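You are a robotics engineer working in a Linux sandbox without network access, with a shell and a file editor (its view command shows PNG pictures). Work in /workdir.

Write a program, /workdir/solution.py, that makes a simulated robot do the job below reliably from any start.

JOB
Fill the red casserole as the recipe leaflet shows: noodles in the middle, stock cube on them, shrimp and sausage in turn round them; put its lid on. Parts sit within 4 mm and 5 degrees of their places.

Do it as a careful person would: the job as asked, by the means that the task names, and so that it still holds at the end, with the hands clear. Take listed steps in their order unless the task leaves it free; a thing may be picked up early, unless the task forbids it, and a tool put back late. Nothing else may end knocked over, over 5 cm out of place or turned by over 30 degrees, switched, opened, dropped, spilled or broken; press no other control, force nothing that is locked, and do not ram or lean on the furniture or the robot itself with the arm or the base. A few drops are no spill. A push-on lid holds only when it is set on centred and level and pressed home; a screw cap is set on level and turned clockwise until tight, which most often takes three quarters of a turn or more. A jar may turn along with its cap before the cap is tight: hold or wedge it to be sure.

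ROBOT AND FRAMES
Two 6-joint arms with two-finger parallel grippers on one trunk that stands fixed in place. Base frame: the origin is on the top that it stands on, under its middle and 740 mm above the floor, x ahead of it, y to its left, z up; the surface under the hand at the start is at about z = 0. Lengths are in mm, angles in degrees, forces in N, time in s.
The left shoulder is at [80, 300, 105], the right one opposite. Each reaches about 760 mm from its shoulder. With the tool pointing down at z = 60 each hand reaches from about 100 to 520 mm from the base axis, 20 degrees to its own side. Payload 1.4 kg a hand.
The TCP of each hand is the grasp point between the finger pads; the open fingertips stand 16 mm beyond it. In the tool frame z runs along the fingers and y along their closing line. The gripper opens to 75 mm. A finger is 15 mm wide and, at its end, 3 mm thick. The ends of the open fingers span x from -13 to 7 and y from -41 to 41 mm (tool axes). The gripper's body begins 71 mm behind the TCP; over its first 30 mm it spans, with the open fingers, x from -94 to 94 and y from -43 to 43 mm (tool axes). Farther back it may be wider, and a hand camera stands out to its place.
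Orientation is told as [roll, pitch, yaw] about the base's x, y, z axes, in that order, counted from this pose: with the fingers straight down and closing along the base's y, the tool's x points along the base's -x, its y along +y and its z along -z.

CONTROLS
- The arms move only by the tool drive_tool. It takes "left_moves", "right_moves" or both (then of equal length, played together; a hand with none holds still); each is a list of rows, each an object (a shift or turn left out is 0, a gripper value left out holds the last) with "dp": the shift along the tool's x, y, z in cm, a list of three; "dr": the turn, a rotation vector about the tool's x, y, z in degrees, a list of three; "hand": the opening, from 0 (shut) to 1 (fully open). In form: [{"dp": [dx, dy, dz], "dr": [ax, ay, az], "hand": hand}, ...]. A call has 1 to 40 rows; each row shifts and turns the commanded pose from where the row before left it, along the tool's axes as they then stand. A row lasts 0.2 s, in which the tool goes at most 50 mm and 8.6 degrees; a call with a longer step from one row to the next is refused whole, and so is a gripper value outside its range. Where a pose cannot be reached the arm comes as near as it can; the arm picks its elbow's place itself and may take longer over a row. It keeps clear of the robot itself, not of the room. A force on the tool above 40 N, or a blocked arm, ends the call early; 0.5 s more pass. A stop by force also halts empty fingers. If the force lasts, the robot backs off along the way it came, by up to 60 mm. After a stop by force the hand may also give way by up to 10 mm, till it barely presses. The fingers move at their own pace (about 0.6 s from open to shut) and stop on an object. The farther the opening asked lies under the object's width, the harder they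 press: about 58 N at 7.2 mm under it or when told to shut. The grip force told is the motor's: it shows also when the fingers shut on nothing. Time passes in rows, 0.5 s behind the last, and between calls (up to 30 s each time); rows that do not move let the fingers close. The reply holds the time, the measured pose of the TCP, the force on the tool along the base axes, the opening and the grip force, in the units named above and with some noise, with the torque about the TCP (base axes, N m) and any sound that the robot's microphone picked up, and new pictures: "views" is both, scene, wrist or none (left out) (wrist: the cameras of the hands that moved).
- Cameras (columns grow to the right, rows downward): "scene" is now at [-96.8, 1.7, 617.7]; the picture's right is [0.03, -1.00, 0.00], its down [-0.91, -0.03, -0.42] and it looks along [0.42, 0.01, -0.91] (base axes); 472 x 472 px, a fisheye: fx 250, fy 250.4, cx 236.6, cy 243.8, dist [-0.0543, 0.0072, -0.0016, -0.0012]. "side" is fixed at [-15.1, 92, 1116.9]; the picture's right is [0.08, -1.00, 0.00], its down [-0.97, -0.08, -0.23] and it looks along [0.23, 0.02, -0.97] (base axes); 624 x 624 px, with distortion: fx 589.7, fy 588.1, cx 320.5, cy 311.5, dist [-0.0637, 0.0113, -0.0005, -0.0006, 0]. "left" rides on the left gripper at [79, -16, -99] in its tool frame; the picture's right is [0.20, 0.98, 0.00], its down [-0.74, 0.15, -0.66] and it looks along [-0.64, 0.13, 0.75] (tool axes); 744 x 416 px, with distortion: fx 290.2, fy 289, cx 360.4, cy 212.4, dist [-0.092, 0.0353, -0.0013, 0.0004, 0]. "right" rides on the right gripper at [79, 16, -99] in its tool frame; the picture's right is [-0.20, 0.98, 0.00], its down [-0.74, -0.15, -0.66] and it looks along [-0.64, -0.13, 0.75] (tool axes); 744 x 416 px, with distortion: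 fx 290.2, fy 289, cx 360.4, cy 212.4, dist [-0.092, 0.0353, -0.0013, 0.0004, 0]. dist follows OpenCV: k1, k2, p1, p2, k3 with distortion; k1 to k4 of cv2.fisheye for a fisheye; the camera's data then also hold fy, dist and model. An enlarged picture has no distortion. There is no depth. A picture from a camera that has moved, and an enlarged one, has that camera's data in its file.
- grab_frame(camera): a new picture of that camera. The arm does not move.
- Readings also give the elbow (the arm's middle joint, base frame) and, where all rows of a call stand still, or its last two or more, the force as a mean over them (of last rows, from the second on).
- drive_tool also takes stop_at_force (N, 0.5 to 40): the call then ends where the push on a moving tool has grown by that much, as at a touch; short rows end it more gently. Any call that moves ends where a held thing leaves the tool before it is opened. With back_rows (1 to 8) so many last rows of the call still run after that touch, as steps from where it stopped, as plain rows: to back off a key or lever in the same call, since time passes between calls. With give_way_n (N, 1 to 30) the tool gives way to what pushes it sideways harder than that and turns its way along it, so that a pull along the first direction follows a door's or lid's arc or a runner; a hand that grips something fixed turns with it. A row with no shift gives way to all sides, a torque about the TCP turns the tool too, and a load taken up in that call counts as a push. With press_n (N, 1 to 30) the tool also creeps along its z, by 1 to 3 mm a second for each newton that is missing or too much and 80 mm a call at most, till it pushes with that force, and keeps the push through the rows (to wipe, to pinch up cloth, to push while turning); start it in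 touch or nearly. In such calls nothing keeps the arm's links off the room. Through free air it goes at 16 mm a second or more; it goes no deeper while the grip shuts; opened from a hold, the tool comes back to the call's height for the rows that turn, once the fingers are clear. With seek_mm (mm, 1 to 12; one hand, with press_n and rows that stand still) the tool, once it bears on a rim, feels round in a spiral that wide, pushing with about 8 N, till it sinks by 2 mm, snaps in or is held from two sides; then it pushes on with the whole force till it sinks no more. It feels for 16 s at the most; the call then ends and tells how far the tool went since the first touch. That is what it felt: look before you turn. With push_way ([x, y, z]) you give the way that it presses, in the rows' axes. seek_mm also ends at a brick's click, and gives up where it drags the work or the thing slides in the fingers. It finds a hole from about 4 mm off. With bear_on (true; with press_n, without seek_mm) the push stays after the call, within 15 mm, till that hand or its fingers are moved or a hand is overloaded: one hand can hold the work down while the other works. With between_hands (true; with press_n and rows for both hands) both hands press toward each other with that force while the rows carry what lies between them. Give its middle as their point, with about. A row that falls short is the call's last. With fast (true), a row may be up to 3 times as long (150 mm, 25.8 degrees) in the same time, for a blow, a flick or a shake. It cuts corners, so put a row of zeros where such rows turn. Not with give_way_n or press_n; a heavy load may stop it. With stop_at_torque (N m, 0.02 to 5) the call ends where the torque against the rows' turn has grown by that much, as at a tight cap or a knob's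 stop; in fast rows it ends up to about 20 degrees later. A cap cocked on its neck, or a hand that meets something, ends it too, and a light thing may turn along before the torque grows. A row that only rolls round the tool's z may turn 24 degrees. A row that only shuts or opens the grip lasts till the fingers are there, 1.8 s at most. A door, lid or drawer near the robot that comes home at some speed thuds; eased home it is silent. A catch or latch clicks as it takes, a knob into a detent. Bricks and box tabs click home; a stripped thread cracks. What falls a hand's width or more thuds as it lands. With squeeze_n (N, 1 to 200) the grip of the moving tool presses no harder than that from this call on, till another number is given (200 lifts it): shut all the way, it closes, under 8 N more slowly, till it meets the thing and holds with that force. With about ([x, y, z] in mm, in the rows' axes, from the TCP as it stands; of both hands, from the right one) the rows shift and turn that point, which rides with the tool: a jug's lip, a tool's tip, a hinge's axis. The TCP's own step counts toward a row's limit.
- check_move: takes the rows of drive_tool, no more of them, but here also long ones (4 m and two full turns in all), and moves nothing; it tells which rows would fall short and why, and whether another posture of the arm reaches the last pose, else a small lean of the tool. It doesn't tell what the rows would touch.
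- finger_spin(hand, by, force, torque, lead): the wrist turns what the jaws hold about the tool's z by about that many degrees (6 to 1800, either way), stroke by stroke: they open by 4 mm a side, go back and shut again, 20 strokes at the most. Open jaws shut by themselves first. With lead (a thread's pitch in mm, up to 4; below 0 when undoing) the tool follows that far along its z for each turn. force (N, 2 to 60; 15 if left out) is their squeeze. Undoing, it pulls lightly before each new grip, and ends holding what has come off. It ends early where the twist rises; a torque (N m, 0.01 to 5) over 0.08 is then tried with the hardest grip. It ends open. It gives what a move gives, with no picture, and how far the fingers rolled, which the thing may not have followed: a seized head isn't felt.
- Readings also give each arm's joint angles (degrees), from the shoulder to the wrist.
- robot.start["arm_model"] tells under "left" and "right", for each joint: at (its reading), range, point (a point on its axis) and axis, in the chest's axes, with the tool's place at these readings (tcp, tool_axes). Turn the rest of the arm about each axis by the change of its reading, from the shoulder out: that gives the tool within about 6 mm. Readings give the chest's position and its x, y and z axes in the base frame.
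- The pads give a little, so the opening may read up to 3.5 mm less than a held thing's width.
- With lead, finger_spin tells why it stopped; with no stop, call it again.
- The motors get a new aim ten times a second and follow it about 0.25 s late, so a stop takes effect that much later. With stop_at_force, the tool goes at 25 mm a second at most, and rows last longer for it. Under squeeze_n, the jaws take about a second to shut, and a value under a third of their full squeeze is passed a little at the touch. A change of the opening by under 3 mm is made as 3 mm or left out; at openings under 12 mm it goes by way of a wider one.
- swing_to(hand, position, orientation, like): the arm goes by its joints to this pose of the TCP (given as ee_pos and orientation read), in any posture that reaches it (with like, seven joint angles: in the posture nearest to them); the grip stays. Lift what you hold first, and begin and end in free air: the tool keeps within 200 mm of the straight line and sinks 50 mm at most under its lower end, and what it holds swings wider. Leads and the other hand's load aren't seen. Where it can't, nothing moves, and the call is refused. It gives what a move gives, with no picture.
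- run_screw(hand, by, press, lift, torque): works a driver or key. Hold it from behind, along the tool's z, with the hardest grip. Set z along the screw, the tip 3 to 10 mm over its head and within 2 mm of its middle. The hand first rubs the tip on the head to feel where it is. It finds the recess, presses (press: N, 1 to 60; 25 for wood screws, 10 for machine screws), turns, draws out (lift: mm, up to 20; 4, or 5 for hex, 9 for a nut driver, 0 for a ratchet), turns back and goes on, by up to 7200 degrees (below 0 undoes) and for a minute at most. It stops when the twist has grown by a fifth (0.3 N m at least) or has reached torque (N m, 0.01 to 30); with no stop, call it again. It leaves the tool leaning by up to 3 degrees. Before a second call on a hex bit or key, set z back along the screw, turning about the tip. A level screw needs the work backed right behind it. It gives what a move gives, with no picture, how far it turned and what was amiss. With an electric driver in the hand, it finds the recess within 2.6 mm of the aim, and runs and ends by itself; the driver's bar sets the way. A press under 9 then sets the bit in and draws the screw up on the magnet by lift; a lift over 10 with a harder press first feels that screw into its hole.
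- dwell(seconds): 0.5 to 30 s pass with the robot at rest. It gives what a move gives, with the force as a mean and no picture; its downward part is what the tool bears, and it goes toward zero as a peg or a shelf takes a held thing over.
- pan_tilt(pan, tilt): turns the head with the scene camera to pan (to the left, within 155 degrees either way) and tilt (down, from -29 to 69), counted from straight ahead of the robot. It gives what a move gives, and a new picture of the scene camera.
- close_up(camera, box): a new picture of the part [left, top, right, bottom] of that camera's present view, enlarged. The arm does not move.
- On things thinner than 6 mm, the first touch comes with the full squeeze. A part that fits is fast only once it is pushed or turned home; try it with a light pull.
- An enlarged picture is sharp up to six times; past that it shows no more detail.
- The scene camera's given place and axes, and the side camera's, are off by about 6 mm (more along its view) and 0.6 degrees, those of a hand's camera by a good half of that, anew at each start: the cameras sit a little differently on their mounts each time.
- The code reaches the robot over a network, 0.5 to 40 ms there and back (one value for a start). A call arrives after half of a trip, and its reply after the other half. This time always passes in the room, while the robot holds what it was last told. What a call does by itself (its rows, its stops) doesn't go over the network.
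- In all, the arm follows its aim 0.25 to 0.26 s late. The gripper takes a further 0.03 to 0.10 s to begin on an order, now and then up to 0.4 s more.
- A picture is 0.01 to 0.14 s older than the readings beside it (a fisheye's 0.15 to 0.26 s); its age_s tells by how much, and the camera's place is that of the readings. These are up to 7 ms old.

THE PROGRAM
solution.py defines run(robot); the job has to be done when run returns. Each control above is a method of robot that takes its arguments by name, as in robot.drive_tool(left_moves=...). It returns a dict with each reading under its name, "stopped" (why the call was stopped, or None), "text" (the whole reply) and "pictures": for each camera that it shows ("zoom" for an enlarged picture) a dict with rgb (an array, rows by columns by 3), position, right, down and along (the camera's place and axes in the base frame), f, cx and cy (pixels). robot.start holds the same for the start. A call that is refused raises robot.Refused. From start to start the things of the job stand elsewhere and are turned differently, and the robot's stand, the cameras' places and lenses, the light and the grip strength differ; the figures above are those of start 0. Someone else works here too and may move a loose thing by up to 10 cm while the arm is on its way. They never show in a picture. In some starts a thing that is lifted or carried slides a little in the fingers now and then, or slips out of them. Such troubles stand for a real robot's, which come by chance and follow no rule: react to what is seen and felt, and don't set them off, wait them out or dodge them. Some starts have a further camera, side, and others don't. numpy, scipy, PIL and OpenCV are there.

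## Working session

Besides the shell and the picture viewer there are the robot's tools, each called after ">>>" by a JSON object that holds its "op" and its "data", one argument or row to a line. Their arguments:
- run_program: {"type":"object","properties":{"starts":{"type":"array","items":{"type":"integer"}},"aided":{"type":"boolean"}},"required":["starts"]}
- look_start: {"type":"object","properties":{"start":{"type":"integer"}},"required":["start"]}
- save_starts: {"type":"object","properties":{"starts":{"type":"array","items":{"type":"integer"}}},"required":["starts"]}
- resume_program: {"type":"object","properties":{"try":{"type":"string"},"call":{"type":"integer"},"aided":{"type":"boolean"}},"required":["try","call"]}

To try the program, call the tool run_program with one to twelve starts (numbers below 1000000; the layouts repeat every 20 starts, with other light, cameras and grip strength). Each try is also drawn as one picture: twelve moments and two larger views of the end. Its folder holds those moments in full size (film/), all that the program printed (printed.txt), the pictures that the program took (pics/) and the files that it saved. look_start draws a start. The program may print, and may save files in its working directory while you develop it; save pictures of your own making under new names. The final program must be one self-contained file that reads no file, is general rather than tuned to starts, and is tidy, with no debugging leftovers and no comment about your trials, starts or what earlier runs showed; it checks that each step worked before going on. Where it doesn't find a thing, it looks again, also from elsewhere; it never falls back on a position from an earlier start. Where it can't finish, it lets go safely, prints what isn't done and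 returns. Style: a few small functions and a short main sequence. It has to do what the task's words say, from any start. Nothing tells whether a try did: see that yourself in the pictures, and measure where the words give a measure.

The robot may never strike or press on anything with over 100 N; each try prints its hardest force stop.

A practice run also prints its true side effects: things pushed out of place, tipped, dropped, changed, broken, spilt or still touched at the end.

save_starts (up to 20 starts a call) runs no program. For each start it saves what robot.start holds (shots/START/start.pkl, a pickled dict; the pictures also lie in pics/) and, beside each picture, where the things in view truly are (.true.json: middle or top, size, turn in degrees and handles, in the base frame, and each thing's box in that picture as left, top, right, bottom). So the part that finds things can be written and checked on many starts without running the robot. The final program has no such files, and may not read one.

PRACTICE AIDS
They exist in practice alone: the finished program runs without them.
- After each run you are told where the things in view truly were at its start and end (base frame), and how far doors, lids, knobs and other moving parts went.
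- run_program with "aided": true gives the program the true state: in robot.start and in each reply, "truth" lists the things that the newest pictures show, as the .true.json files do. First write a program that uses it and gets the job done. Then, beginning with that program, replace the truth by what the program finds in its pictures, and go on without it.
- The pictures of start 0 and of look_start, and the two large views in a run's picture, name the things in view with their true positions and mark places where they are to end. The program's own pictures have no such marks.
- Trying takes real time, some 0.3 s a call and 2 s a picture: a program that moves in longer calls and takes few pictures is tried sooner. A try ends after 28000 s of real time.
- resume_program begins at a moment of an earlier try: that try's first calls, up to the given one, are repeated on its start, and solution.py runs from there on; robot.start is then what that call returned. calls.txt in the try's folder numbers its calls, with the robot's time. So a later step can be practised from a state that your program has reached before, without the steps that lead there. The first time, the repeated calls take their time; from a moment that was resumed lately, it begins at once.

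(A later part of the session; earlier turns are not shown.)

```bash
cd /workdir && ls && wc -l src/*.py && cat src/a_geometry.py src/b_arm.py
```

```text
b.sh
bound.pkl
build.sh
cam.py
col.py
ed.py
exrings.py
fitm.py
kin.py
lag.py
leaf.py
lg.py
lg2.py
lib0.py
lib1.py
lib2.py
mont.py
o1.txt
o2.txt
pics
ring.py
rings10.pkl
rings_006_start10.pkl
runs
shots
solution.py
src
stair.py
start0
surv.py
t1.py
t10.py
t11.py
t12.py
t13.py
t14.py
t15.py
t16.py
t17.py
t18.py
t19.py
t2.py
t20.py
t21.py
t22.py
t23.py
t24.py
t3.py
t4.py
t5.py
t6.py
t7.py
t8.py
t9.py
t_cal.py
t_cal2.py
t_cal3.py
t_fine.py
t_k.py
t_plan.py
t_probe.py
t_probe2.py
t_probe3.py
tr.py
v
x_aided.py
x_cal.py
x_fine.py
x_self.py
   87 src/a_geometry.py
  307 src/b_arm.py
  117 src/c_casserole.py
  123 src/d_things.py
  155 src/e_sight.py
  250 src/f_plan.py
  186 src/g_scene.py
  243 src/h_moves.py
  122 src/i_main.py
   44 src/z_debug.py
 1634 total
"""Fills the red casserole as its recipe leaflet shows, then puts the lid on.

Lengths are in mm and angles in degrees. A pose is a 4 x 4 matrix in the base frame.
"""
from dataclasses import dataclass, field, replace
from functools import cache, cached_property
from itertools import product

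import cv2
import numpy as np
from numpy.linalg import inv, norm
from scipy.optimize import least_squares
from scipy.spatial.transform import Rotation


class Trouble(Exception):
    """A step did not work."""


# ---------------------------------------------------------------- poses

def shift(x=0.0, y=0.0, z=0.0):
    offsets = np.stack(np.broadcast_arrays(x, y, z), -1)
    pose = np.tile(np.eye(4), offsets.shape[:-1] + (1, 1))
    pose[..., :3, 3] = offsets
    return pose


def turn(axis, degrees):
    angle = np.radians(degrees)
    i, j = ('xyz'.index(axis) + 1) % 3, ('xyz'.index(axis) + 2) % 3
    pose = np.tile(np.eye(4), np.shape(angle) + (1, 1))
    pose[..., i, i] = pose[..., j, j] = np.cos(angle)
    pose[..., j, i], pose[..., i, j] = np.sin(angle), -np.sin(angle)
    return pose


def twist(numbers):
    """The pose of a shift and a rotation vector."""
    pose = shift(*numbers[:3])
    pose[:3, :3] = Rotation.from_rotvec(numbers[3:], degrees=True).as_matrix()
    return pose


def untwist(pose):
    return np.r_[pose[:3, 3], Rotation.from_matrix(pose[:3, :3]).as_rotvec(degrees=True)]


def apply(pose, points):
    return np.asarray(points) @ np.swapaxes(pose[..., :3, :3], -1, -2) + pose[..., None, :3, 3]


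def heading(pose):
    return np.degrees(np.arctan2(pose[1, 0], pose[0, 0]))


def slant(pose):
    return np.degrees(np.arccos(np.clip(pose[..., 2, 2], -1, 1)))


def difference(pose, other):
    """How far apart two poses are, in mm and in degrees."""
    change = untwist(inv(pose) @ other)
    return norm(change[:3]), norm(change[3:])


def levelled(pose):
    return shift(*pose[:3, 3]) @ turn('z', heading(pose))


def about(pose, change):
    """The pose shifted, and turned about its own origin, along the base axes."""
    return shift(*pose[:3, 3]) @ change @ shift(*-pose[:3, 3]) @ pose


def grid(*axes):
    return np.array(list(product(*axes)), float)


def circle(radius, z=0.0, count=24):
    angle = np.linspace(0, 2 * np.pi, count, endpoint=False)
    return np.c_[radius * np.cos(angle), radius * np.sin(angle), np.full(count, z)]


def soften(misses):
    """Shrinks large misses, so that they count for little in a least-squares fit."""
    return np.sign(misses) * np.sqrt(np.log1p(misses ** 2))


# ---------------------------------------------------------------- cameras

WARM = np.float32([1, -1.75, .75])


class View:
    """An enlarged picture, which has no distortion, with the pose of its camera and the shapes that block it."""

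    def __init__(self, picture, pose, blocks=()):
        self.rgb, self.neutral = picture['rgb'].astype(np.float32), picture['neutral']
        self.focal, self.centre = picture['f'], np.array([picture['cx'], picture['cy']])
        self.pose = pose
        self.clear = np.pad(np.ones(np.subtract(self.rgb.shape[:2], 8), bool), 4) & ~self.silhouette(blocks)

    @cached_property
    def logs(self):
        return np.log(cv2.GaussianBlur(self.rgb, (0, 0), 1) + 12)

    def contrast(self, weights):
        image = self.logs @ np.float32(weights)
        return image - np.median(image[::4, ::4])

    @cached_property
    def warmth(self):
        """Red and brown are positive, yellow and green negative; wood, white and grey are zero."""
        burnt_out = np.clip((self.rgb[..., 0] - 232) / 15, 0, 1) * np.clip(self.logs @ [10, 0, -10] - 2.6, 0, 1)
        image = self.logs @ WARM
        return image - np.clip(np.median(image[::4, ::4]), self.neutral - .015, self.neutral + .015) + .08 * burnt_out

    def pixels(self, points):
        return flatten(points, self.pose) * self.focal + self.centre

    def rays(self, pixels):
        """Directions in the camera's own axes."""
        return np.c_[(pixels - self.centre) / self.focal, np.ones(len(pixels))]

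    def pixel_size(self, point):
        return norm(point - self.pose[:3, 3]) / self.focal

    def at_height(self, point, z):
        """Where the line of sight through a point is at a given height."""
        eye = self.pose[:3, 3]
        return eye + (point - eye) * (z - eye[2]) / (point[2] - eye[2])

    def sample(self, image, points):
        """The image at a two-dimensional array of points, NaN outside it."""
        pixels = self.pixels(points).astype(np.float32)
        return cv2.remap(np.float32(image), pixels, None, cv2.INTER_LINEAR, borderValue=(np.nan,) * 3)

    def shows(self, points):
        column, row = np.clip(self.pixels(points), 0, np.subtract(self.clear.shape[::-1], 1)).astype(int).T
        return self.clear[row, column]

    def silhouette(self, shapes):
        return fill_hulls(self.rgb.shape[:2], map(self.pixels, shapes))


def flatten(points, camera):
    local = (points - camera[:3, 3]) @ camera[:3, :3]
    return local[..., :2] / np.maximum(local[..., 2:], 1)


def fill_hulls(size, pixel_sets):
    mask = np.zeros(size, np.uint8)
    for pixels in pixel_sets:
        cv2.fillConvexPoly(mask, cv2.convexHull(np.int32(np.clip(pixels, -1e5, 1e5).round())), 1)
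    return mask > 0


def camera_pose(picture):
    pose = shift(*picture['position'])
    pose[:3, :3] = Rotation.from_matrix(np.c_[picture['right'], picture['down'], picture['along']]).as_matrix()
    return pose


def close_up(robot, name, pose, points):
    """A picture that just holds the points, or the whole view if there are none."""
    lens = robot.start['pictures'][name]
    size = np.array(lens['rgb'].shape[1::-1])
    low, high = np.zeros(2), size
    if points is not None:
        local = apply(inv(pose), points)
        aside = norm(local[:, :2], axis=1)
        angle = np.minimum(np.arctan2(aside, local[:, 2]), 1.1)
        out = angle if lens.get('model') == 'fisheye' else np.tan(angle)
        out = out * (1 + lens['dist'][0] * out ** 2 + lens['dist'][1] * out ** 4)
        pixels = local[:, :2] * (lens['f'] * out / aside)[:, None] + [lens['cx'], lens['cy']]
        low, high = np.clip(pixels.min(0), 0, size - 60), np.clip(pixels.max(0), 60, size)
    picture = robot.close_up(camera=name, box=[int(side) for side in np.r_[low, high]])['pictures']['zoom']
    lit = lens['rgb'][lens['rgb'].min(2) > 40]
    return {**picture, 'neutral': np.median(np.log(lit + 12.) @ WARM)}


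# ---------------------------------------------------------------- arms

UPPER_ARM, FOREARM, WRIST, ELBOW_BEND = 264.0, 252.2, 74.0, 13.76
LINKS = [shift(x=20), shift(z=UPPER_ARM), shift(z=FOREARM), shift(z=WRIST), shift(), shift(44, 0, 166.3)]
LOWEST = np.array([-130, -80, 22, -85, -82, -114])
HIGHEST = np.array([130, 110, 168, 86, 82, 114])
DOWN = turn('y', 180)

# How an arm differs from its readings: what is expected, and how far off that may be.
FLAWS = np.array([[0, 0, 0, 0, -.8, 0],                      # shoulder mount
                  [0, 0, 0, 0, 0, 0],                        # camera mount
                  [0, 0, 0, 0, 0, 0],                        # joint offsets
                  [0, .04, .1, .3, .85, 0],                  # sag per N m
                  [.21, .05, .03, .08, .11, .04]])           # slack in the gears
FLAW_SPREAD = np.array([[12, 12, 6, .5, .5, .1], [2, 2, 2.5, .3, .3, .3], [2, 1.5, 1.5, 2.5, 2, 4],
                        [1e-3, .03, .06, .15, .2, 1e-3], [.04, .03, .02, .04, .05, .03]])


def forward(shoulder, joints):
    angles = joints + ELBOW_BEND * np.array([0, 0, -1, 1, 0, 0])
    pose = shoulder
    for number, (axis, link) in enumerate(zip('zyyyxz', LINKS)):
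        pose = pose @ turn(axis, angles[..., number]) @ link
    return pose


def inverse(shoulder, pose):
    """The joint angles for tool poses, NaN where the arm is too short."""
    wrist = inv(shoulder) @ pose @ inv(LINKS[5])
    swing = np.degrees(np.arctan2(wrist[..., 1, 3], wrist[..., 0, 3]))
    wrist = turn('z', -swing) @ wrist
    pitch = np.arctan2(wrist[..., 0, 2], wrist[..., 2, 2]) % (2 * np.pi)
    out = wrist[..., 0, 3] - LINKS[0][0, 3] - WRIST * np.sin(pitch)
    up = wrist[..., 2, 3] - WRIST * np.cos(pitch)
    with np.errstate(invalid='ignore'):
        bend = np.arccos((out ** 2 + up ** 2 - UPPER_ARM ** 2 - FOREARM ** 2) / (2 * UPPER_ARM * FOREARM))
    upper = np.arctan2(out, up) - np.arctan2(FOREARM * np.sin(bend), UPPER_ARM + FOREARM * np.cos(bend))
    elbow = bend + np.radians(ELBOW_BEND)
    lean = -np.arcsin(np.clip(wrist[..., 1, 2], -1, 1))
    roll = np.arctan2(wrist[..., 1, 0], wrist[..., 1, 1])
    return np.degrees(np.stack([np.radians(swing), upper, elbow, pitch - upper - elbow, lean, roll], -1))


def burden(joints):
    """The arm's weight on each joint, in N m."""
    upper, fore, wrist, lean = np.sin(np.radians([joints[1], joints[1:3].sum() - ELBOW_BEND,
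                                                  joints[1:4].sum(), joints[4]]))
    return np.r_[0, np.cumsum([1.6 * wrist, 5 * fore, 8.5 * upper])[::-1], -.6 * lean, 0]


def rows_through(poses):
    return [{'dp': list(move[:3] / 10), 'dr': list(move[3:])} for move in map(untwist, inv(poses[:-1]) @ poses[1:])]


def fingers(opening):
    """The two fingers in the tool's axes, amply."""
    sections = ((18, -8, 6), (-12, -32, 8.5), (-37, -54, 18), (-55, -96, 26))
    return [np.array([(x, side * (opening / 2 + y), z) for z, back, thick in sections
                      for x, y in product((back, 10), (-2.5, thick))]) for side in (1, -1)]


class Arm:
    """One arm with its camera. `motors` are the angles it reads, `joints` the true ones."""

    def __init__(self, robot, name):
        self.robot, self.name = robot, name
        self.side = 1 if name == 'left' else -1
        self.origin = shift(60, 300 * self.side, 105)
        self.parked = np.array([30. * self.side, -25, 80, 80, 0, 0])
        self.flaws = FLAWS.copy()
        self.read(robot.start)
        self.mount = inv(forward(self.origin, self.motors)) @ camera_pose(robot.start['pictures'][name])
        self.aim, self.load = self.motors, None
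        self.friction, self.bias = np.array([.45, 1.3, 1, 1.1, .9, .9]), np.zeros(6)
        self.way, self.turned_at, self.play_then = np.zeros(6), self.motors, np.zeros(6)

    def read(self, reply):
        pose = shift(*reply[self.name + '_ee_pos'])
        pose[:3, :3] = Rotation.from_euler('xyz', reply[self.name + '_orientation'], degrees=True).as_matrix()
        self.motors = inverse(self.origin, pose @ DOWN)
        self.opening = reply[self.name + '_opening']

    def play(self, motors):
        """Where each joint is within its slack, from -1 to 1."""
        return np.clip(self.play_then - (motors - self.turned_at) / np.maximum(self.flaws[4], .01), -1, 1)

    def true_joints(self, motors, play):
        return motors + self.flaws[2] + self.flaws[3] * burden(motors) + self.flaws[4] * play

    def camera_at(self, motors, play):
        return forward(self.shoulder, self.true_joints(motors, play)) @ self.lens

    @property
    def shoulder(self):
        return self.origin @ twist(self.flaws[0])

    @property
    def lens(self):
        return self.mount @ twist(self.flaws[1])

    @property
    def joints(self):
        return self.true_joints(self.motors, self.play(self.motors))

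    @property
    def pose(self):
        return forward(self.shoulder, self.joints)

    def spare(self, joints):
        """Degrees left to the nearest joint limit, negative when out of reach."""
        motors = joints - self.flaws[2]
        return np.nan_to_num(np.minimum(motors - LOWEST, HIGHEST - motors).min(-1), nan=-99)

    def look(self, points=None):
        picture = close_up(self.robot, self.name, self.pose @ self.lens, points)
        self.motors = inverse(self.origin, camera_pose(picture) @ inv(self.mount))
        view = View(picture, self.pose @ self.lens, [apply(self.pose, finger) for finger in fingers(self.opening)])
        view.posture = self.motors, self.play(self.motors)
        return view

    def lead(self, motors):
        """How far the aim has to be ahead of the motors to overcome their friction and the load."""
        load = np.r_[1, .45 + .095 * abs(burden(motors)[1]), 1, 1, 1, 1]
        return self.way * self.friction * load + self.bias

    def rows_to(self, aim, step):
        aim = np.clip(aim, LOWEST - 1.5, HIGHEST + 1.5)
        span = aim - self.aim
        lengths = np.abs(span) @ np.array([11, 11, 9, 4.3, 3, .8]), np.abs(span).sum()
        for count in range(1, int(max(lengths[0] / step, lengths[1] / 8)) + 2):
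            poses = forward(self.origin, self.aim + span * np.linspace(0, 1, count + 1)[:, None])
            rows = rows_through(poses)
            if all(norm(row['dp']) <= step / 10 and norm(row['dr']) <= 8 for row in rows):
                break
        self.aim = aim
        return rows

    def allowed(self, path, opening):
        """Whether the robot's own body leaves room for true joint angles, and for the aim's lead at the last."""
        leads = grid((.6, -.6), (1.3, -1.3), (1, -1))[:, [0, 1, 1, 1, 2, 2]]
        poses = forward(self.origin, np.vstack([self.aim, np.vstack([path, path[-1] + leads]) - self.flaws[2]]))
        rows = [{**row, 'hand': min(opening / 75, 1)} for row in rows_through(poses)]
        return 'would meet' not in self.robot.check_move(**{self.name + '_moves': rows})['text']

    def back_away(self):
        """Moves up and away from the nearest part of the robot's body."""
        pose = forward(self.origin, self.motors)
        away = min(pose[:2, 3] - [(0, 0), (60, 300), (60, -300)], key=norm)
        rows = rows_through(np.array([pose, shift(*25 * away / norm(away), 20) @ pose]))
        self.read(self.robot.drive_tool(**{self.name + '_moves': rows}))
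        return inverse(self.origin, shift(*25 * away / norm(away), 20) @ pose)

    def drive(self, rows, **options):
        for first in range(0, len(rows), 40):
            reply = self.robot.drive_tool(**{self.name + '_moves': rows[first:first + 40]}, **options)
            self.read(reply)
            if reply['stopped'] or 'short' in reply['text']:
                print('STOP', reply['stopped'], [x for x in reply['text'].split('\n') if 'short' in x], self.aim.round(1), self.motors.round(1))  # DEBUG
                self.aim = self.back_away() if 'would meet' in reply['text'] else self.motors
                self.way, self.bias = np.zeros(6), np.zeros(6)
                raise Trouble(f"the {self.name} arm was stopped: {reply['stopped'] or 'it fell short'}")

    def follow(self, path, step=40):
        """Goes through true joint angles, at most `step` mm in a row."""
        rows, motors, aim_before = [], self.motors, self.aim
        for joints in path:
            change = joints - self.true_joints(motors, self.play(motors))
            moving = np.abs(change) > .07
            turning = moving & (np.sign(change) != self.way)
            if turning.any():
                self.play_then = np.where(turning, self.play(motors), self.play_then)
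                self.turned_at = np.where(turning, motors, self.turned_at)
                self.way = np.where(turning, np.sign(change), self.way)
                rows += self.rows_to(np.where(turning, motors + self.lead(motors), self.aim), 40)
            motors = np.where(moving, 2 * joints - self.true_joints(joints, -self.way), motors)
            rows += self.rows_to(np.where(moving, motors + self.lead(motors), self.aim), step)
        self.drive(rows + [{}] * (2 if step > 15 else 0))
        surplus = np.where(self.aim != aim_before, self.aim - self.motors - self.lead(self.motors), 0)
        usual = np.clip(surplus, -.5, .5)
        self.friction = np.clip(self.friction + .12 * usual * self.way, .2, 2.5)
        self.bias = np.clip(self.bias + .12 * usual + .7 * (surplus - usual), -1.5, 1.5)

    def line(self, pose, step=12):
        """Goes straight to a tool pose."""
        start = self.pose
        move = untwist(inv(start) @ pose)
        shares = np.linspace(0, 1, int(norm(move[:3]) / 12) + 2)[1:]
        path = inverse(self.shoulder, np.array([start @ twist(move * share) for share in shares]))
        if self.spare(path).min() < -2:
            raise Trouble(f'the {self.name} arm cannot reach')
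        self.follow(path, step)

    def settle(self, pose, within=1.0, tries=6):
        """Brings the tool to a pose, at the last with the joints that step most finely; gives the distance left."""
        def miss(actual):
            return np.r_[(pose - actual)[:3, 3], heading(pose @ inv(actual))]

        for _ in range(tries):
            now, joints = miss(self.pose), self.joints
            if norm(now * [1, 1, .7, .7]) < within:
                break
            fine = np.eye(6)[[1, 3, 4, 5]]
            effects = np.array([now - miss(nudged) for nudged in forward(self.shoulder, joints + fine)])
            change = np.linalg.solve(effects.T, now) @ fine
            if np.abs(change[:5]).max() < 1.2 and self.spare(joints + change) > 0:
                self.follow([joints + change], 12)
            else:
                self.line(pose)
        return norm(miss(self.pose)[:3])

    def grip(self, opening, **options):
        self.drive([{'hand': opening / 75}], **options)
```

```bash
cd /workdir && cat src/c_casserole.py src/d_things.py src/e_sight.py
```

```text
# ---------------------------------------------------------------- the casserole
# Its own frame: the origin under its middle, x to the right and y along the handles, as on the leaflet.

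RIM_RADIUS, RIM_Z, FLOOR_Z = 110.0, 68.0, 5.0
HANDLE_Z = 56.0


def handle_marks():
    """Points on the middle line of the two handles, and the level direction across it."""
    legs = [([side * (31 - .13 * (out - 118)), end * out, HANDLE_Z], [side, .13 * end, 0])
            for end, side, out in product((1, -1), (1, -1), range(120, 136, 3))]
    return np.array(legs).transpose(1, 0, 2)


def ridges(view, image, points, across, width, reach, contrast):
    """Finds a bright line of the image near each point; gives which were found, and their rays."""
    offsets = np.arange(-reach - width, reach + width + .1, .25)
    side = int(width * 4)
    profiles = view.sample(image, points[:, None] + across[:, None] * offsets[:, None])
    height = np.nan_to_num(profiles[:, side:-side] - np.maximum(profiles[:, :-2 * side], profiles[:, 2 * side:]))
    found = np.flatnonzero(height.max(1) > contrast)
    window = height[found].argmax(1)[:, None] + np.arange(2 * side + 1)
    bump = profiles[found[:, None], window]
    bump = np.nan_to_num(np.clip(bump - (bump[:, [side]] + bump[:, [0, -1]].max(1)[:, None]) / 2, 0, None))
    middle = (bump * offsets[window]).sum(1) / bump.sum(1)
    return found, view.rays(view.pixels(points[found] + across[found] * middle[:, None]))


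def rim_image(view):
    rgb = cv2.GaussianBlur(view.rgb, (0, 0), .7)
    return (rgb[..., 0] - rgb[..., 1:].mean(2)) / (rgb.sum(2) + 30)


def handle_image(view):
    return -np.log(cv2.GaussianBlur(view.rgb, (0, 0), .7)[..., 0].clip(45))


def sight_marks(view, pot, reach):
    """The rim's red line and the black handles: points, directions along them, and the rays that show them."""
    marks = []
    for image, (points, across), width, contrast in (
            (rim_image(view), (circle(RIM_RADIUS, RIM_Z, 120), circle(1, 0, 120)), 3.25, .05),
            (handle_image(view), handle_marks(), 10, .35)):
        image = np.where(view.clear, image, np.nan)
        found, rays = ridges(view, image, apply(pot, points), across @ pot[:3, :3].T, width, reach, contrast)
        marks.append([points[found], np.cross([0, 0, 1], across[found]), rays])
    return np.concatenate(marks, axis=1)


def mark_misses(marks, camera, pot):
    """By how many mm the rays miss their marks."""
    points, along, rays = marks
    local = inv(pot) @ camera
    normals = np.cross(rays @ local[:3, :3].T, along)
    return ((points - local[:3, 3]) * normals).sum(1) / norm(normals, axis=1)


def fit_casserole(view, pot, reach, spread):
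    """The casserole's pose as this view shows it, within a spread in its own axes, and the marks that fit it."""
    change = np.zeros(6)
    for reach, scale in ((reach, reach / 6), (min(reach, 8), 1), (4, .4), (3, .3)):
        marks = sight_marks(view, pot @ twist(change), reach)
        change = least_squares(
            lambda x: np.r_[soften(mark_misses(marks, view.pose, pot @ twist(x)) / scale) / 2, x / spread], change).x
    pot = pot @ twist(change)
    return pot, marks[:, np.abs(mark_misses(marks, view.pose, pot)) < .9]


def calibrate(arm, scene):
    """Learns how the arm differs from its readings, from pictures of the casserole in many postures."""
    views = []
    for joints in calibration_postures(arm, scene):
        travel(arm, scene, joints)
        views.append(arm.look())

    def misses(numbers):
        arm.flaws = FLAWS + numbers.reshape(FLAWS.shape) * FLAW_SPREAD
        return np.concatenate([mark_misses(marks, arm.camera_at(*view.posture), scene.pot)
                               for view, marks in sightings] + [numbers])

    numbers = np.zeros(FLAWS.size)
    for reach in (32, 20, 8):
        for view in views:
            view.pose = arm.camera_at(*view.posture)
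        sightings = [(view, fit_casserole(view, scene.pot, reach, [reach, reach, 5, 1, 1, 3])[1])
                     for view in views]
        sightings = [(view, marks) for view, marks in sightings if marks.shape[1] >= 40]
        numbers = least_squares(misses, numbers, loss='cauchy').x
    error = np.abs(misses(numbers))
    print('cal', arm.name, len(sightings), np.percentile(error, [50, 90]).round(2), arm.flaws[:3].round(1).tolist())  # DEBUG
    if len(sightings) < 6 or np.percentile(error, 75) > 1.2:
        raise Trouble(f'the {arm.name} arm could not be calibrated')


def calibration_postures(arm, scene, count=10):
    """Widely differing postures from which the hand's camera has a good view of the rim."""
    x, y = scene.pot[:2, 3]
    low, high = [150, y - 330, TRAVEL_Z, -10, -20, -105], [x + 80, y + 150, TRAVEL_Z + 50, 45, 20, 105]
    x, y, z, tilt, lean, roll = np.random.default_rng(0).uniform(low, high, (5000, 6)).T
    swing = np.degrees(np.arctan2(y - arm.origin[1, 3], x - arm.origin[0, 3]))
    poses = shift(x, y, z) @ turn('z', swing) @ turn('y', 180 - tilt) @ turn('x', lean) @ turn('z', roll)
    joints = inverse(arm.shoulder, poses)
    cameras = inv(poses @ arm.lens) @ scene.pot
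    rim = apply(cameras, circle(RIM_RADIUS, RIM_Z))
    across, down = rim[..., 0] / np.abs(rim[..., 2]), rim[..., 1] / np.abs(rim[..., 2])
    seen = (rim[..., 2] > 0) & (np.abs(across) < 1.2) & (np.abs(down) < .68) & (np.abs(across) > down + .4)
    above = apply(inv(cameras), np.zeros((1, 3)))[:, 0] - [0, 0, RIM_Z]
    good = (arm.spare(joints) > 4) & (seen.mean(1) > .55) & (norm(above[:, :2], axis=1) < 1.6 * above[:, 2])
    joints = joints[good][clearance(arm, scene, poses[good], 75) > 18]
    if len(joints) < count:
        raise Trouble(f'the {arm.name} arm has no view of the casserole')
    chosen = [0]
    while len(chosen) < count:
        chosen.append(norm((joints[:, None] - joints[chosen]) * [2, 1.5, 1, 1, 1, .5], axis=2).min(1).argmax())
    return sorted(joints[chosen], key=lambda posture: posture[5])


# ---------------------------------------------------------------- the things

@dataclass(eq=False)
class Kind:
    name: str
    half: tuple              # half its size
    rounding: float          # the corner radius of its outline from above
    pieces: list             # point sets whose convex hulls make up its shape
    turns: int               # how often it looks the same in a full turn
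    warmth: tuple = ()       # the range of its colour, from the end that is nearer to zero
    glossy: bool = False     # whether its lower half takes on the colour of the ground
    grip_yaws: tuple = ()    # ways in which the fingers may close on it
    rough_yaws: tuple = ()   # further ways, in which it may turn as they close
    tip_gap: float = 6       # how far the fingertips stay above its foot
    squeeze: float = 6       # N
    upright: 'Kind' = None   # what it is when stood up, if it lies on its side

    @property
    def family(self):
        return self.upright or self


@dataclass(eq=False)
class Solid:
    """A box with rounded upright edges."""
    pose: np.ndarray
    half: tuple
    rounding: float = 0

    def distance(self, points):
        local = np.abs(apply(inv(self.pose), points)) - self.half
        corner = local[..., :2] + self.rounding
        side = norm(np.maximum(corner, 0), axis=-1) + np.minimum(corner.max(-1), 0) - self.rounding
        return np.hypot(np.maximum(side, 0), np.maximum(local[..., 2], 0)) + np.minimum(
            np.maximum(side, local[..., 2]), 0)

    def corners(self):
        return np.maximum(apply(self.pose, block(self.half, 0)), [-np.inf, -np.inf, 0])


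@dataclass(eq=False)
class Thing:
    kind: Kind
    pose: np.ndarray
    quality: float = 1                           # how well its outline fitted
    surveyed: np.ndarray = None                  # its place as the head's camera saw it
    failed: list = field(default_factory=list)   # the tool poses of grasps that did not work on it

    @property
    def middle(self):
        return self.pose[:3, 3]

    @property
    def solid(self):
        return Solid(self.pose, self.kind.half, self.kind.rounding)

    def shapes(self, grown=0):
        return [apply(self.pose, piece * (1 + grown / np.array(self.kind.half))) for piece in self.kind.pieces]


def lathe(*rings):
    return np.vstack([circle(radius, z, 36) for radius, z in rings])


def block(half, bevel):
    return np.vstack([grid((1, -1), (1, -1), (1, -1)) * (np.array(half) - bevel * (1 - axis)) for axis in np.eye(3)])


def chain(*beads):
    """A bent body through beads given by x, y, z, radius and half height."""
    ball = np.vstack([circle(np.cos(angle), np.sin(angle), 16) for angle in np.radians(range(-88, 89, 22))])
    beads = [ball * [radius, radius, height] + [x, y, z] for x, y, z, radius, height in beads]
    return [np.vstack(pair) for pair in zip(beads, beads[1:])]


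def fallen(kind):
    """The same thing on its side, with its axis along x."""
    return replace(kind, half=kind.half[::-1], rounding=min(kind.rounding, 4), turns=2, upright=kind,
                   pieces=[apply(turn('y', 90), piece) for piece in kind.pieces],
                   grip_yaws=(0, 90), rough_yaws=(20, 40, 70, 110, 140, 160))


def alike(kind):
    """The turns that leave a thing looking the same."""
    return turn('z', np.arange(kind.turns) * 360 / kind.turns)


def nearest_alike(kind, pose, other):
    """The same thing's pose, turned as nearly like another as it looks the same."""
    poses = pose @ alike(kind)
    return poses[(poses[:, :3, :3] * other[:3, :3]).sum((1, 2)).argmax()]


NOODLES = Kind('noodle block', (23, 45, 12), 0, [block((23, 44.5, 10), 2.6)], 2, (-.12, -.33),
               grip_yaws=(90,), rough_yaws=(65, 77, 103, 115), squeeze=12)
SHRIMP = Kind('shrimp', (20.5, 16.5, 7.5), 13,
              chain((-11.5, -9.9, -1.8, 7.6, 5.7), (-14.2, -1.8, -.3, 7.2, 5.3), (-9.4, 5.5, .3, 8.7, 7.2),
                    (-1.6, 8.7, .3, 8.9, 7.3), (7, 5.3, 0, 9.7, 8.2), (11.5, -4, 0, 9.8, 7)), 1, (.05, 2),
              grip_yaws=(80, 90, 100, -80, -90, -100), rough_yaws=(*range(-60, 61, 20), *range(120, 241, 20)),
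              tip_gap=1.5)
SAUSAGE = Kind('sausage', (16.5, 16.5, 14), 16.5,
               [lathe((13.8, -13.6), (15.8, -10.4), (16.7, -4), (16.7, 4), (15.8, 10.4), (13.8, 13.6))], 24, (.15, 2),
               glossy=True, grip_yaws=(0,))
CUBE = Kind('stock cube', (10.5, 10.5, 9.5), 0, [block((10.5, 10.5, 9.5), .6)], 4, (.05, 2),
            grip_yaws=(0,), rough_yaws=(15, 30, 60, 75), tip_gap=4)
KNOB = Kind('lid', (17, 17, 6), 17, [lathe((16, -6), (17, -4), (17, 4), (15, 6)), lathe((8, -6), (8, -20)),
                                     lathe((15, -22), (9, -18))], 24, grip_yaws=(0,), tip_gap=-3, squeeze=200)
HOLED_ROUND = Kind('holed sausage round', (17, 17, 10.5), 17, [lathe((15, -10.5), (17, 0), (15, 10.5))], 24, (.15, 2))
PEPPER = Kind('pepper square', (16, 16, 5), 5, [block((16, 16, 5), 3)], 4, (-.35, -3))
BLADE = Kind('shut fingers', (9, 0, 12), 0, [block((9, 0, 12), 0)], 2, grip_yaws=(0,), tip_gap=7)
FINGER_BACK = 4.5
POSTURES = {SAUSAGE: [SAUSAGE, fallen(SAUSAGE)], PEPPER: [PEPPER], NOODLES: [NOODLES], SHRIMP: [SHRIMP],
            CUBE: [CUBE, fallen(CUBE)]}
KNOB_Z, LID_RADIUS, SEAT_Z = 52.0, 113.0, 61.0

# The leaflet's steps: what goes in, and its places in the casserole's frame.
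QUARTERS = turn('z', [0, 90, 180, 270])
RECIPE = [(NOODLES, shift([23.8, -23.8], 0, FLOOR_Z + 12)),
          (SHRIMP, QUARTERS @ shift(-27.3, 76.6, FLOOR_Z + 7.5)),
          (SAUSAGE, QUARTERS @ shift(29.3, 71, FLOOR_Z + 14)),
          (CUBE, shift([0], 0, FLOOR_Z + 24 + 9.5))]


# ---------------------------------------------------------------- seeing things

def tone(view, kind):
    """1 where the picture has the colour of the kind, 0 on what lies behind it."""
    if kind is KNOB:
        return np.clip(-view.contrast([1, 0, 0]) / .3 - .7, 0, 1) * np.clip(2 - np.abs(view.warmth) / .05, 0, 1)
    return np.clip(view.warmth / (kind.warmth[0] * .7 + np.sign(kind.warmth[0]) * .06), 0, 1)


def hull_order(flat):
    return cv2.convexHull(np.float32(flat * 1000), returnPoints=False)[:, 0]


def covered(points, corners):
    """Which flat points lie within a convex polygon."""
    sides, offsets = np.roll(corners, -1, 0) - corners, points[:, None] - corners
    return (sides[:, 0] * offsets[..., 1] - sides[:, 1] * offsets[..., 0] > 0).all(1)


def outline(kind, camera):
    """Points round a thing's outline, and the directions along it and out of it; all in the thing's axes."""
    loops = [piece[hull_order(flatten(piece, camera))] for piece in kind.pieces]
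    found = []
    for loop in loops:
        loop = np.vstack([loop, loop[0]])
        way = np.r_[0, np.cumsum(norm(np.diff(flatten(loop, camera), axis=0), axis=1))] * norm(camera[:3, 3])
        stops = np.arange(0, way[-1], max(kind.half) / 14)
        behind, points, ahead = (np.array([np.interp(stops + lead, way, axis, period=way[-1]) for axis in loop.T]).T
                                 for lead in (-1, 0, 1))
        out = np.cross(ahead - behind, points - camera[:3, 3])
        found.append([points, ahead - behind, out / norm(out, axis=1)[:, None]])
    found = np.concatenate(found, axis=1)
    beside = flatten(found[0] + .05 * found[2], camera)
    return found[:, ~np.any([covered(beside, flatten(loop, camera)) for loop in loops], axis=0)]


def steps(view, image, points, out, reach):
    """Finds where the image drops from 1 to 0 near each point; gives which were found, and their rays."""
    side, pitch = 7, .25
    offsets = np.arange(-reach - side * pitch, reach + side * pitch + .1, pitch)
    profiles = view.sample(image, points[:, None] + out[:, None] * offsets[:, None])
    windows = np.lib.stride_tricks.sliding_window_view(profiles, 2 * side + 1, axis=1)
    drop = np.nan_to_num(windows[..., :side].mean(2) - windows[..., -side:].mean(2))
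    drop *= 1 - .3 * np.abs(offsets[side:-side]) / reach
    found = np.flatnonzero(drop.max(1) > .3)
    best = drop[found].argmax(1)
    window = windows[found, best]
    high, low = window[:, :3].mean(1), window[:, -3:].mean(1)
    share = np.clip((window.mean(1) - low) / np.maximum(high - low, .1), 0, 1)
    edge = offsets[side + best] + (share - .5) * (2 * side + 1) * pitch
    return found, view.rays(view.pixels(points[found] + out[found] * edge[:, None]))


def sight_outline(view, image, kind, pose, reach):
    """The marks on the part of a thing's outline that is in sight, and how many there should be."""
    points, along, out = outline(kind, inv(pose) @ view.pose)
    spots = apply(pose, points)
    shown = np.flatnonzero(view.shows(spots) & (spots[:, 2] > pose[2, 3] - (5 if kind.glossy else 99)))
    if not len(shown):
        return np.zeros((3, 0, 3)), 0
    found, rays = steps(view, image, spots[shown], out[shown] @ pose[:3, :3].T, reach)
    return np.array([points[shown[found]], along[shown[found]], rays]), len(shown)


def fit_thing(views, kind, pose, spread, reach=6):
    """The pose that fits the outlines best within a spread along the base axes, and how well, from 0 to 1."""
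    def misses(change):
        moved = about(pose, twist(change))
        return [mark_misses(marks, view.pose, moved) for view, (marks, _) in zip(views, sightings)]

    images, change = [tone(view, kind) for view in views], np.zeros(6)
    for reach in np.linspace(reach, 2.5, 3):
        sightings = [sight_outline(view, image, kind, about(pose, twist(change)), reach)
                     for view, image in zip(views, images)]
        change = least_squares(lambda x: np.r_[soften(np.concatenate(misses(x)) * 3 / reach) / 2, x / spread],
                               change, x_scale=spread, ftol=1e-3).x
    qualities = [np.exp(-(miss / (1 + view.pixel_size(pose[:3, 3]))) ** 2).sum() / count
                 for view, miss, (_, count) in zip(views, misses(change), sightings) if count >= 20]
    return about(pose, twist(change)), min(qualities, default=0)


def match(view, kind, spot, reach, ground):
    """The level pose near a spot at which a thing's silhouette best covers its colour."""
    sight = (spot - view.pose[:3, 3]) / norm(spot - view.pose[:3, 3])
    across = np.cross(view.pose[:3, 1], sight) / norm(np.cross(view.pose[:3, 1], sight))
    plane = np.array([across, np.cross(sight, across)])
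    size = int(norm(kind.half)) + 6
    offsets = np.arange(-size - reach, size + reach + 1)
    image = np.where(view.clear, tone(view, kind) - .5, 0)
    patch = np.nan_to_num(view.sample(image, spot + np.dstack(np.meshgrid(offsets, offsets)) @ plane))
    options = []
    for spin in turn('z', np.arange(0, 360 / kind.turns, 15)):
        inside = np.uint8(fill_hulls((2 * size + 1,) * 2, (apply(spin, p) @ plane.T + size for p in kind.pieces)))
        template = 2 * np.float32(inside) - cv2.dilate(inside, np.ones((7, 7)))
        _, score, _, corner = cv2.minMaxLoc(cv2.matchTemplate(patch, template, cv2.TM_CCORR))
        options.append((score, spot + np.subtract(corner, reach) @ plane, spin))
    _, point, spin = max(options, key=lambda option: option[0])
    for _ in range(2):
        point = view.at_height(point, ground(point, kind) + kind.half[2])
    return shift(*point) @ spin


def recognise(views, starts):
    """The kind, pose and quality that fit best from some first guesses; level unless two views show a clear tilt."""
    rise = .5 if len(views) == 1 else 4
    fits = [(kind, *fit_thing(views, kind, levelled(pose), [6, 6, rise, .2, .2, 15])) for kind, pose in starts]
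    if len(views) > 1 and max(fit[2] for fit in fits) < .87:
        for (kind, pose, _), (x, y) in product(list(fits), ((1, 0), (-1, 0), (0, 1), (0, -1))):
            pose, quality = fit_thing(views, kind, about(pose, twist([0, 0, 0, 22 * x, 22 * y, 0])),
                                      [6, 6, rise, 15, 15, 15])
            fits.append((kind, pose, quality - (.08 if 10 < slant(pose) < 55 else 1)))
    return max(fits, key=lambda fit: fit[2])


def guesses(view, family, spot, reach, ground):
    return [(kind, match(view, kind, spot, reach, ground)) for kind in POSTURES.get(family, [family])]


def has_hole(view, pose):
    """Whether the top of an upright piece of sausage has a dark hole in it."""
    top = view.at_height(pose[:3, 3] + [0, 0, 10.5], pose[2, 3] + 10.5)
    patch = view.sample(view.logs[..., 0], top + grid(range(-7, 8), range(-7, 8), [0])[None])
    return np.percentile(patch, 6) < np.percentile(patch, 75) - .55


def has_colours(view, thing, coloured):
    """Whether most of a thing has its colour, with a red tail on a shrimp and nothing red about the cube."""
    body = view.silhouette(thing.shapes()) & view.clear
    red = (view.warmth[body] > .22).sum() / max(body.sum(), 1)
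    return coloured[body].sum() > .6 * body.sum() and {SHRIMP: red > .03, CUBE: red < .03}.get(thing.kind.family, True)


def find_things(view, free, ground):
    """The things within the free part of a picture."""
    things = []
    for family in POSTURES:
        low, high = sorted(family.warmth)
        coloured = (view.warmth > low) & (view.warmth < high) & ((view.contrast([1, -1, 0]) > 0) | (low < 0))
        mask = cv2.morphologyEx(np.uint8(coloured & free), cv2.MORPH_CLOSE, np.ones((3, 3)))
        for _ in range(16):
            _, deepest, _, pixel = cv2.minMaxLoc(cv2.distanceTransform(mask, cv2.DIST_L2, 3))
            spot = view.at_height(apply(view.pose, view.rays([pixel]))[0], 20)
            if deepest * view.pixel_size(spot) < .55 * min(family.half):
                break
            cv2.circle(mask, pixel, int(deepest * 1.3), 0, -1)
            thing = Thing(*recognise([view], guesses(view, family, spot, int(max(family.half)), ground)))
            if thing.quality > .4 and has_colours(view, thing, coloured & free):
                if family is SAUSAGE and has_hole(view, thing.pose):
                    thing.kind = HOLED_ROUND
                things.append(thing)
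                free = free & ~view.silhouette(thing.shapes(2))
                mask &= free
    return things
```

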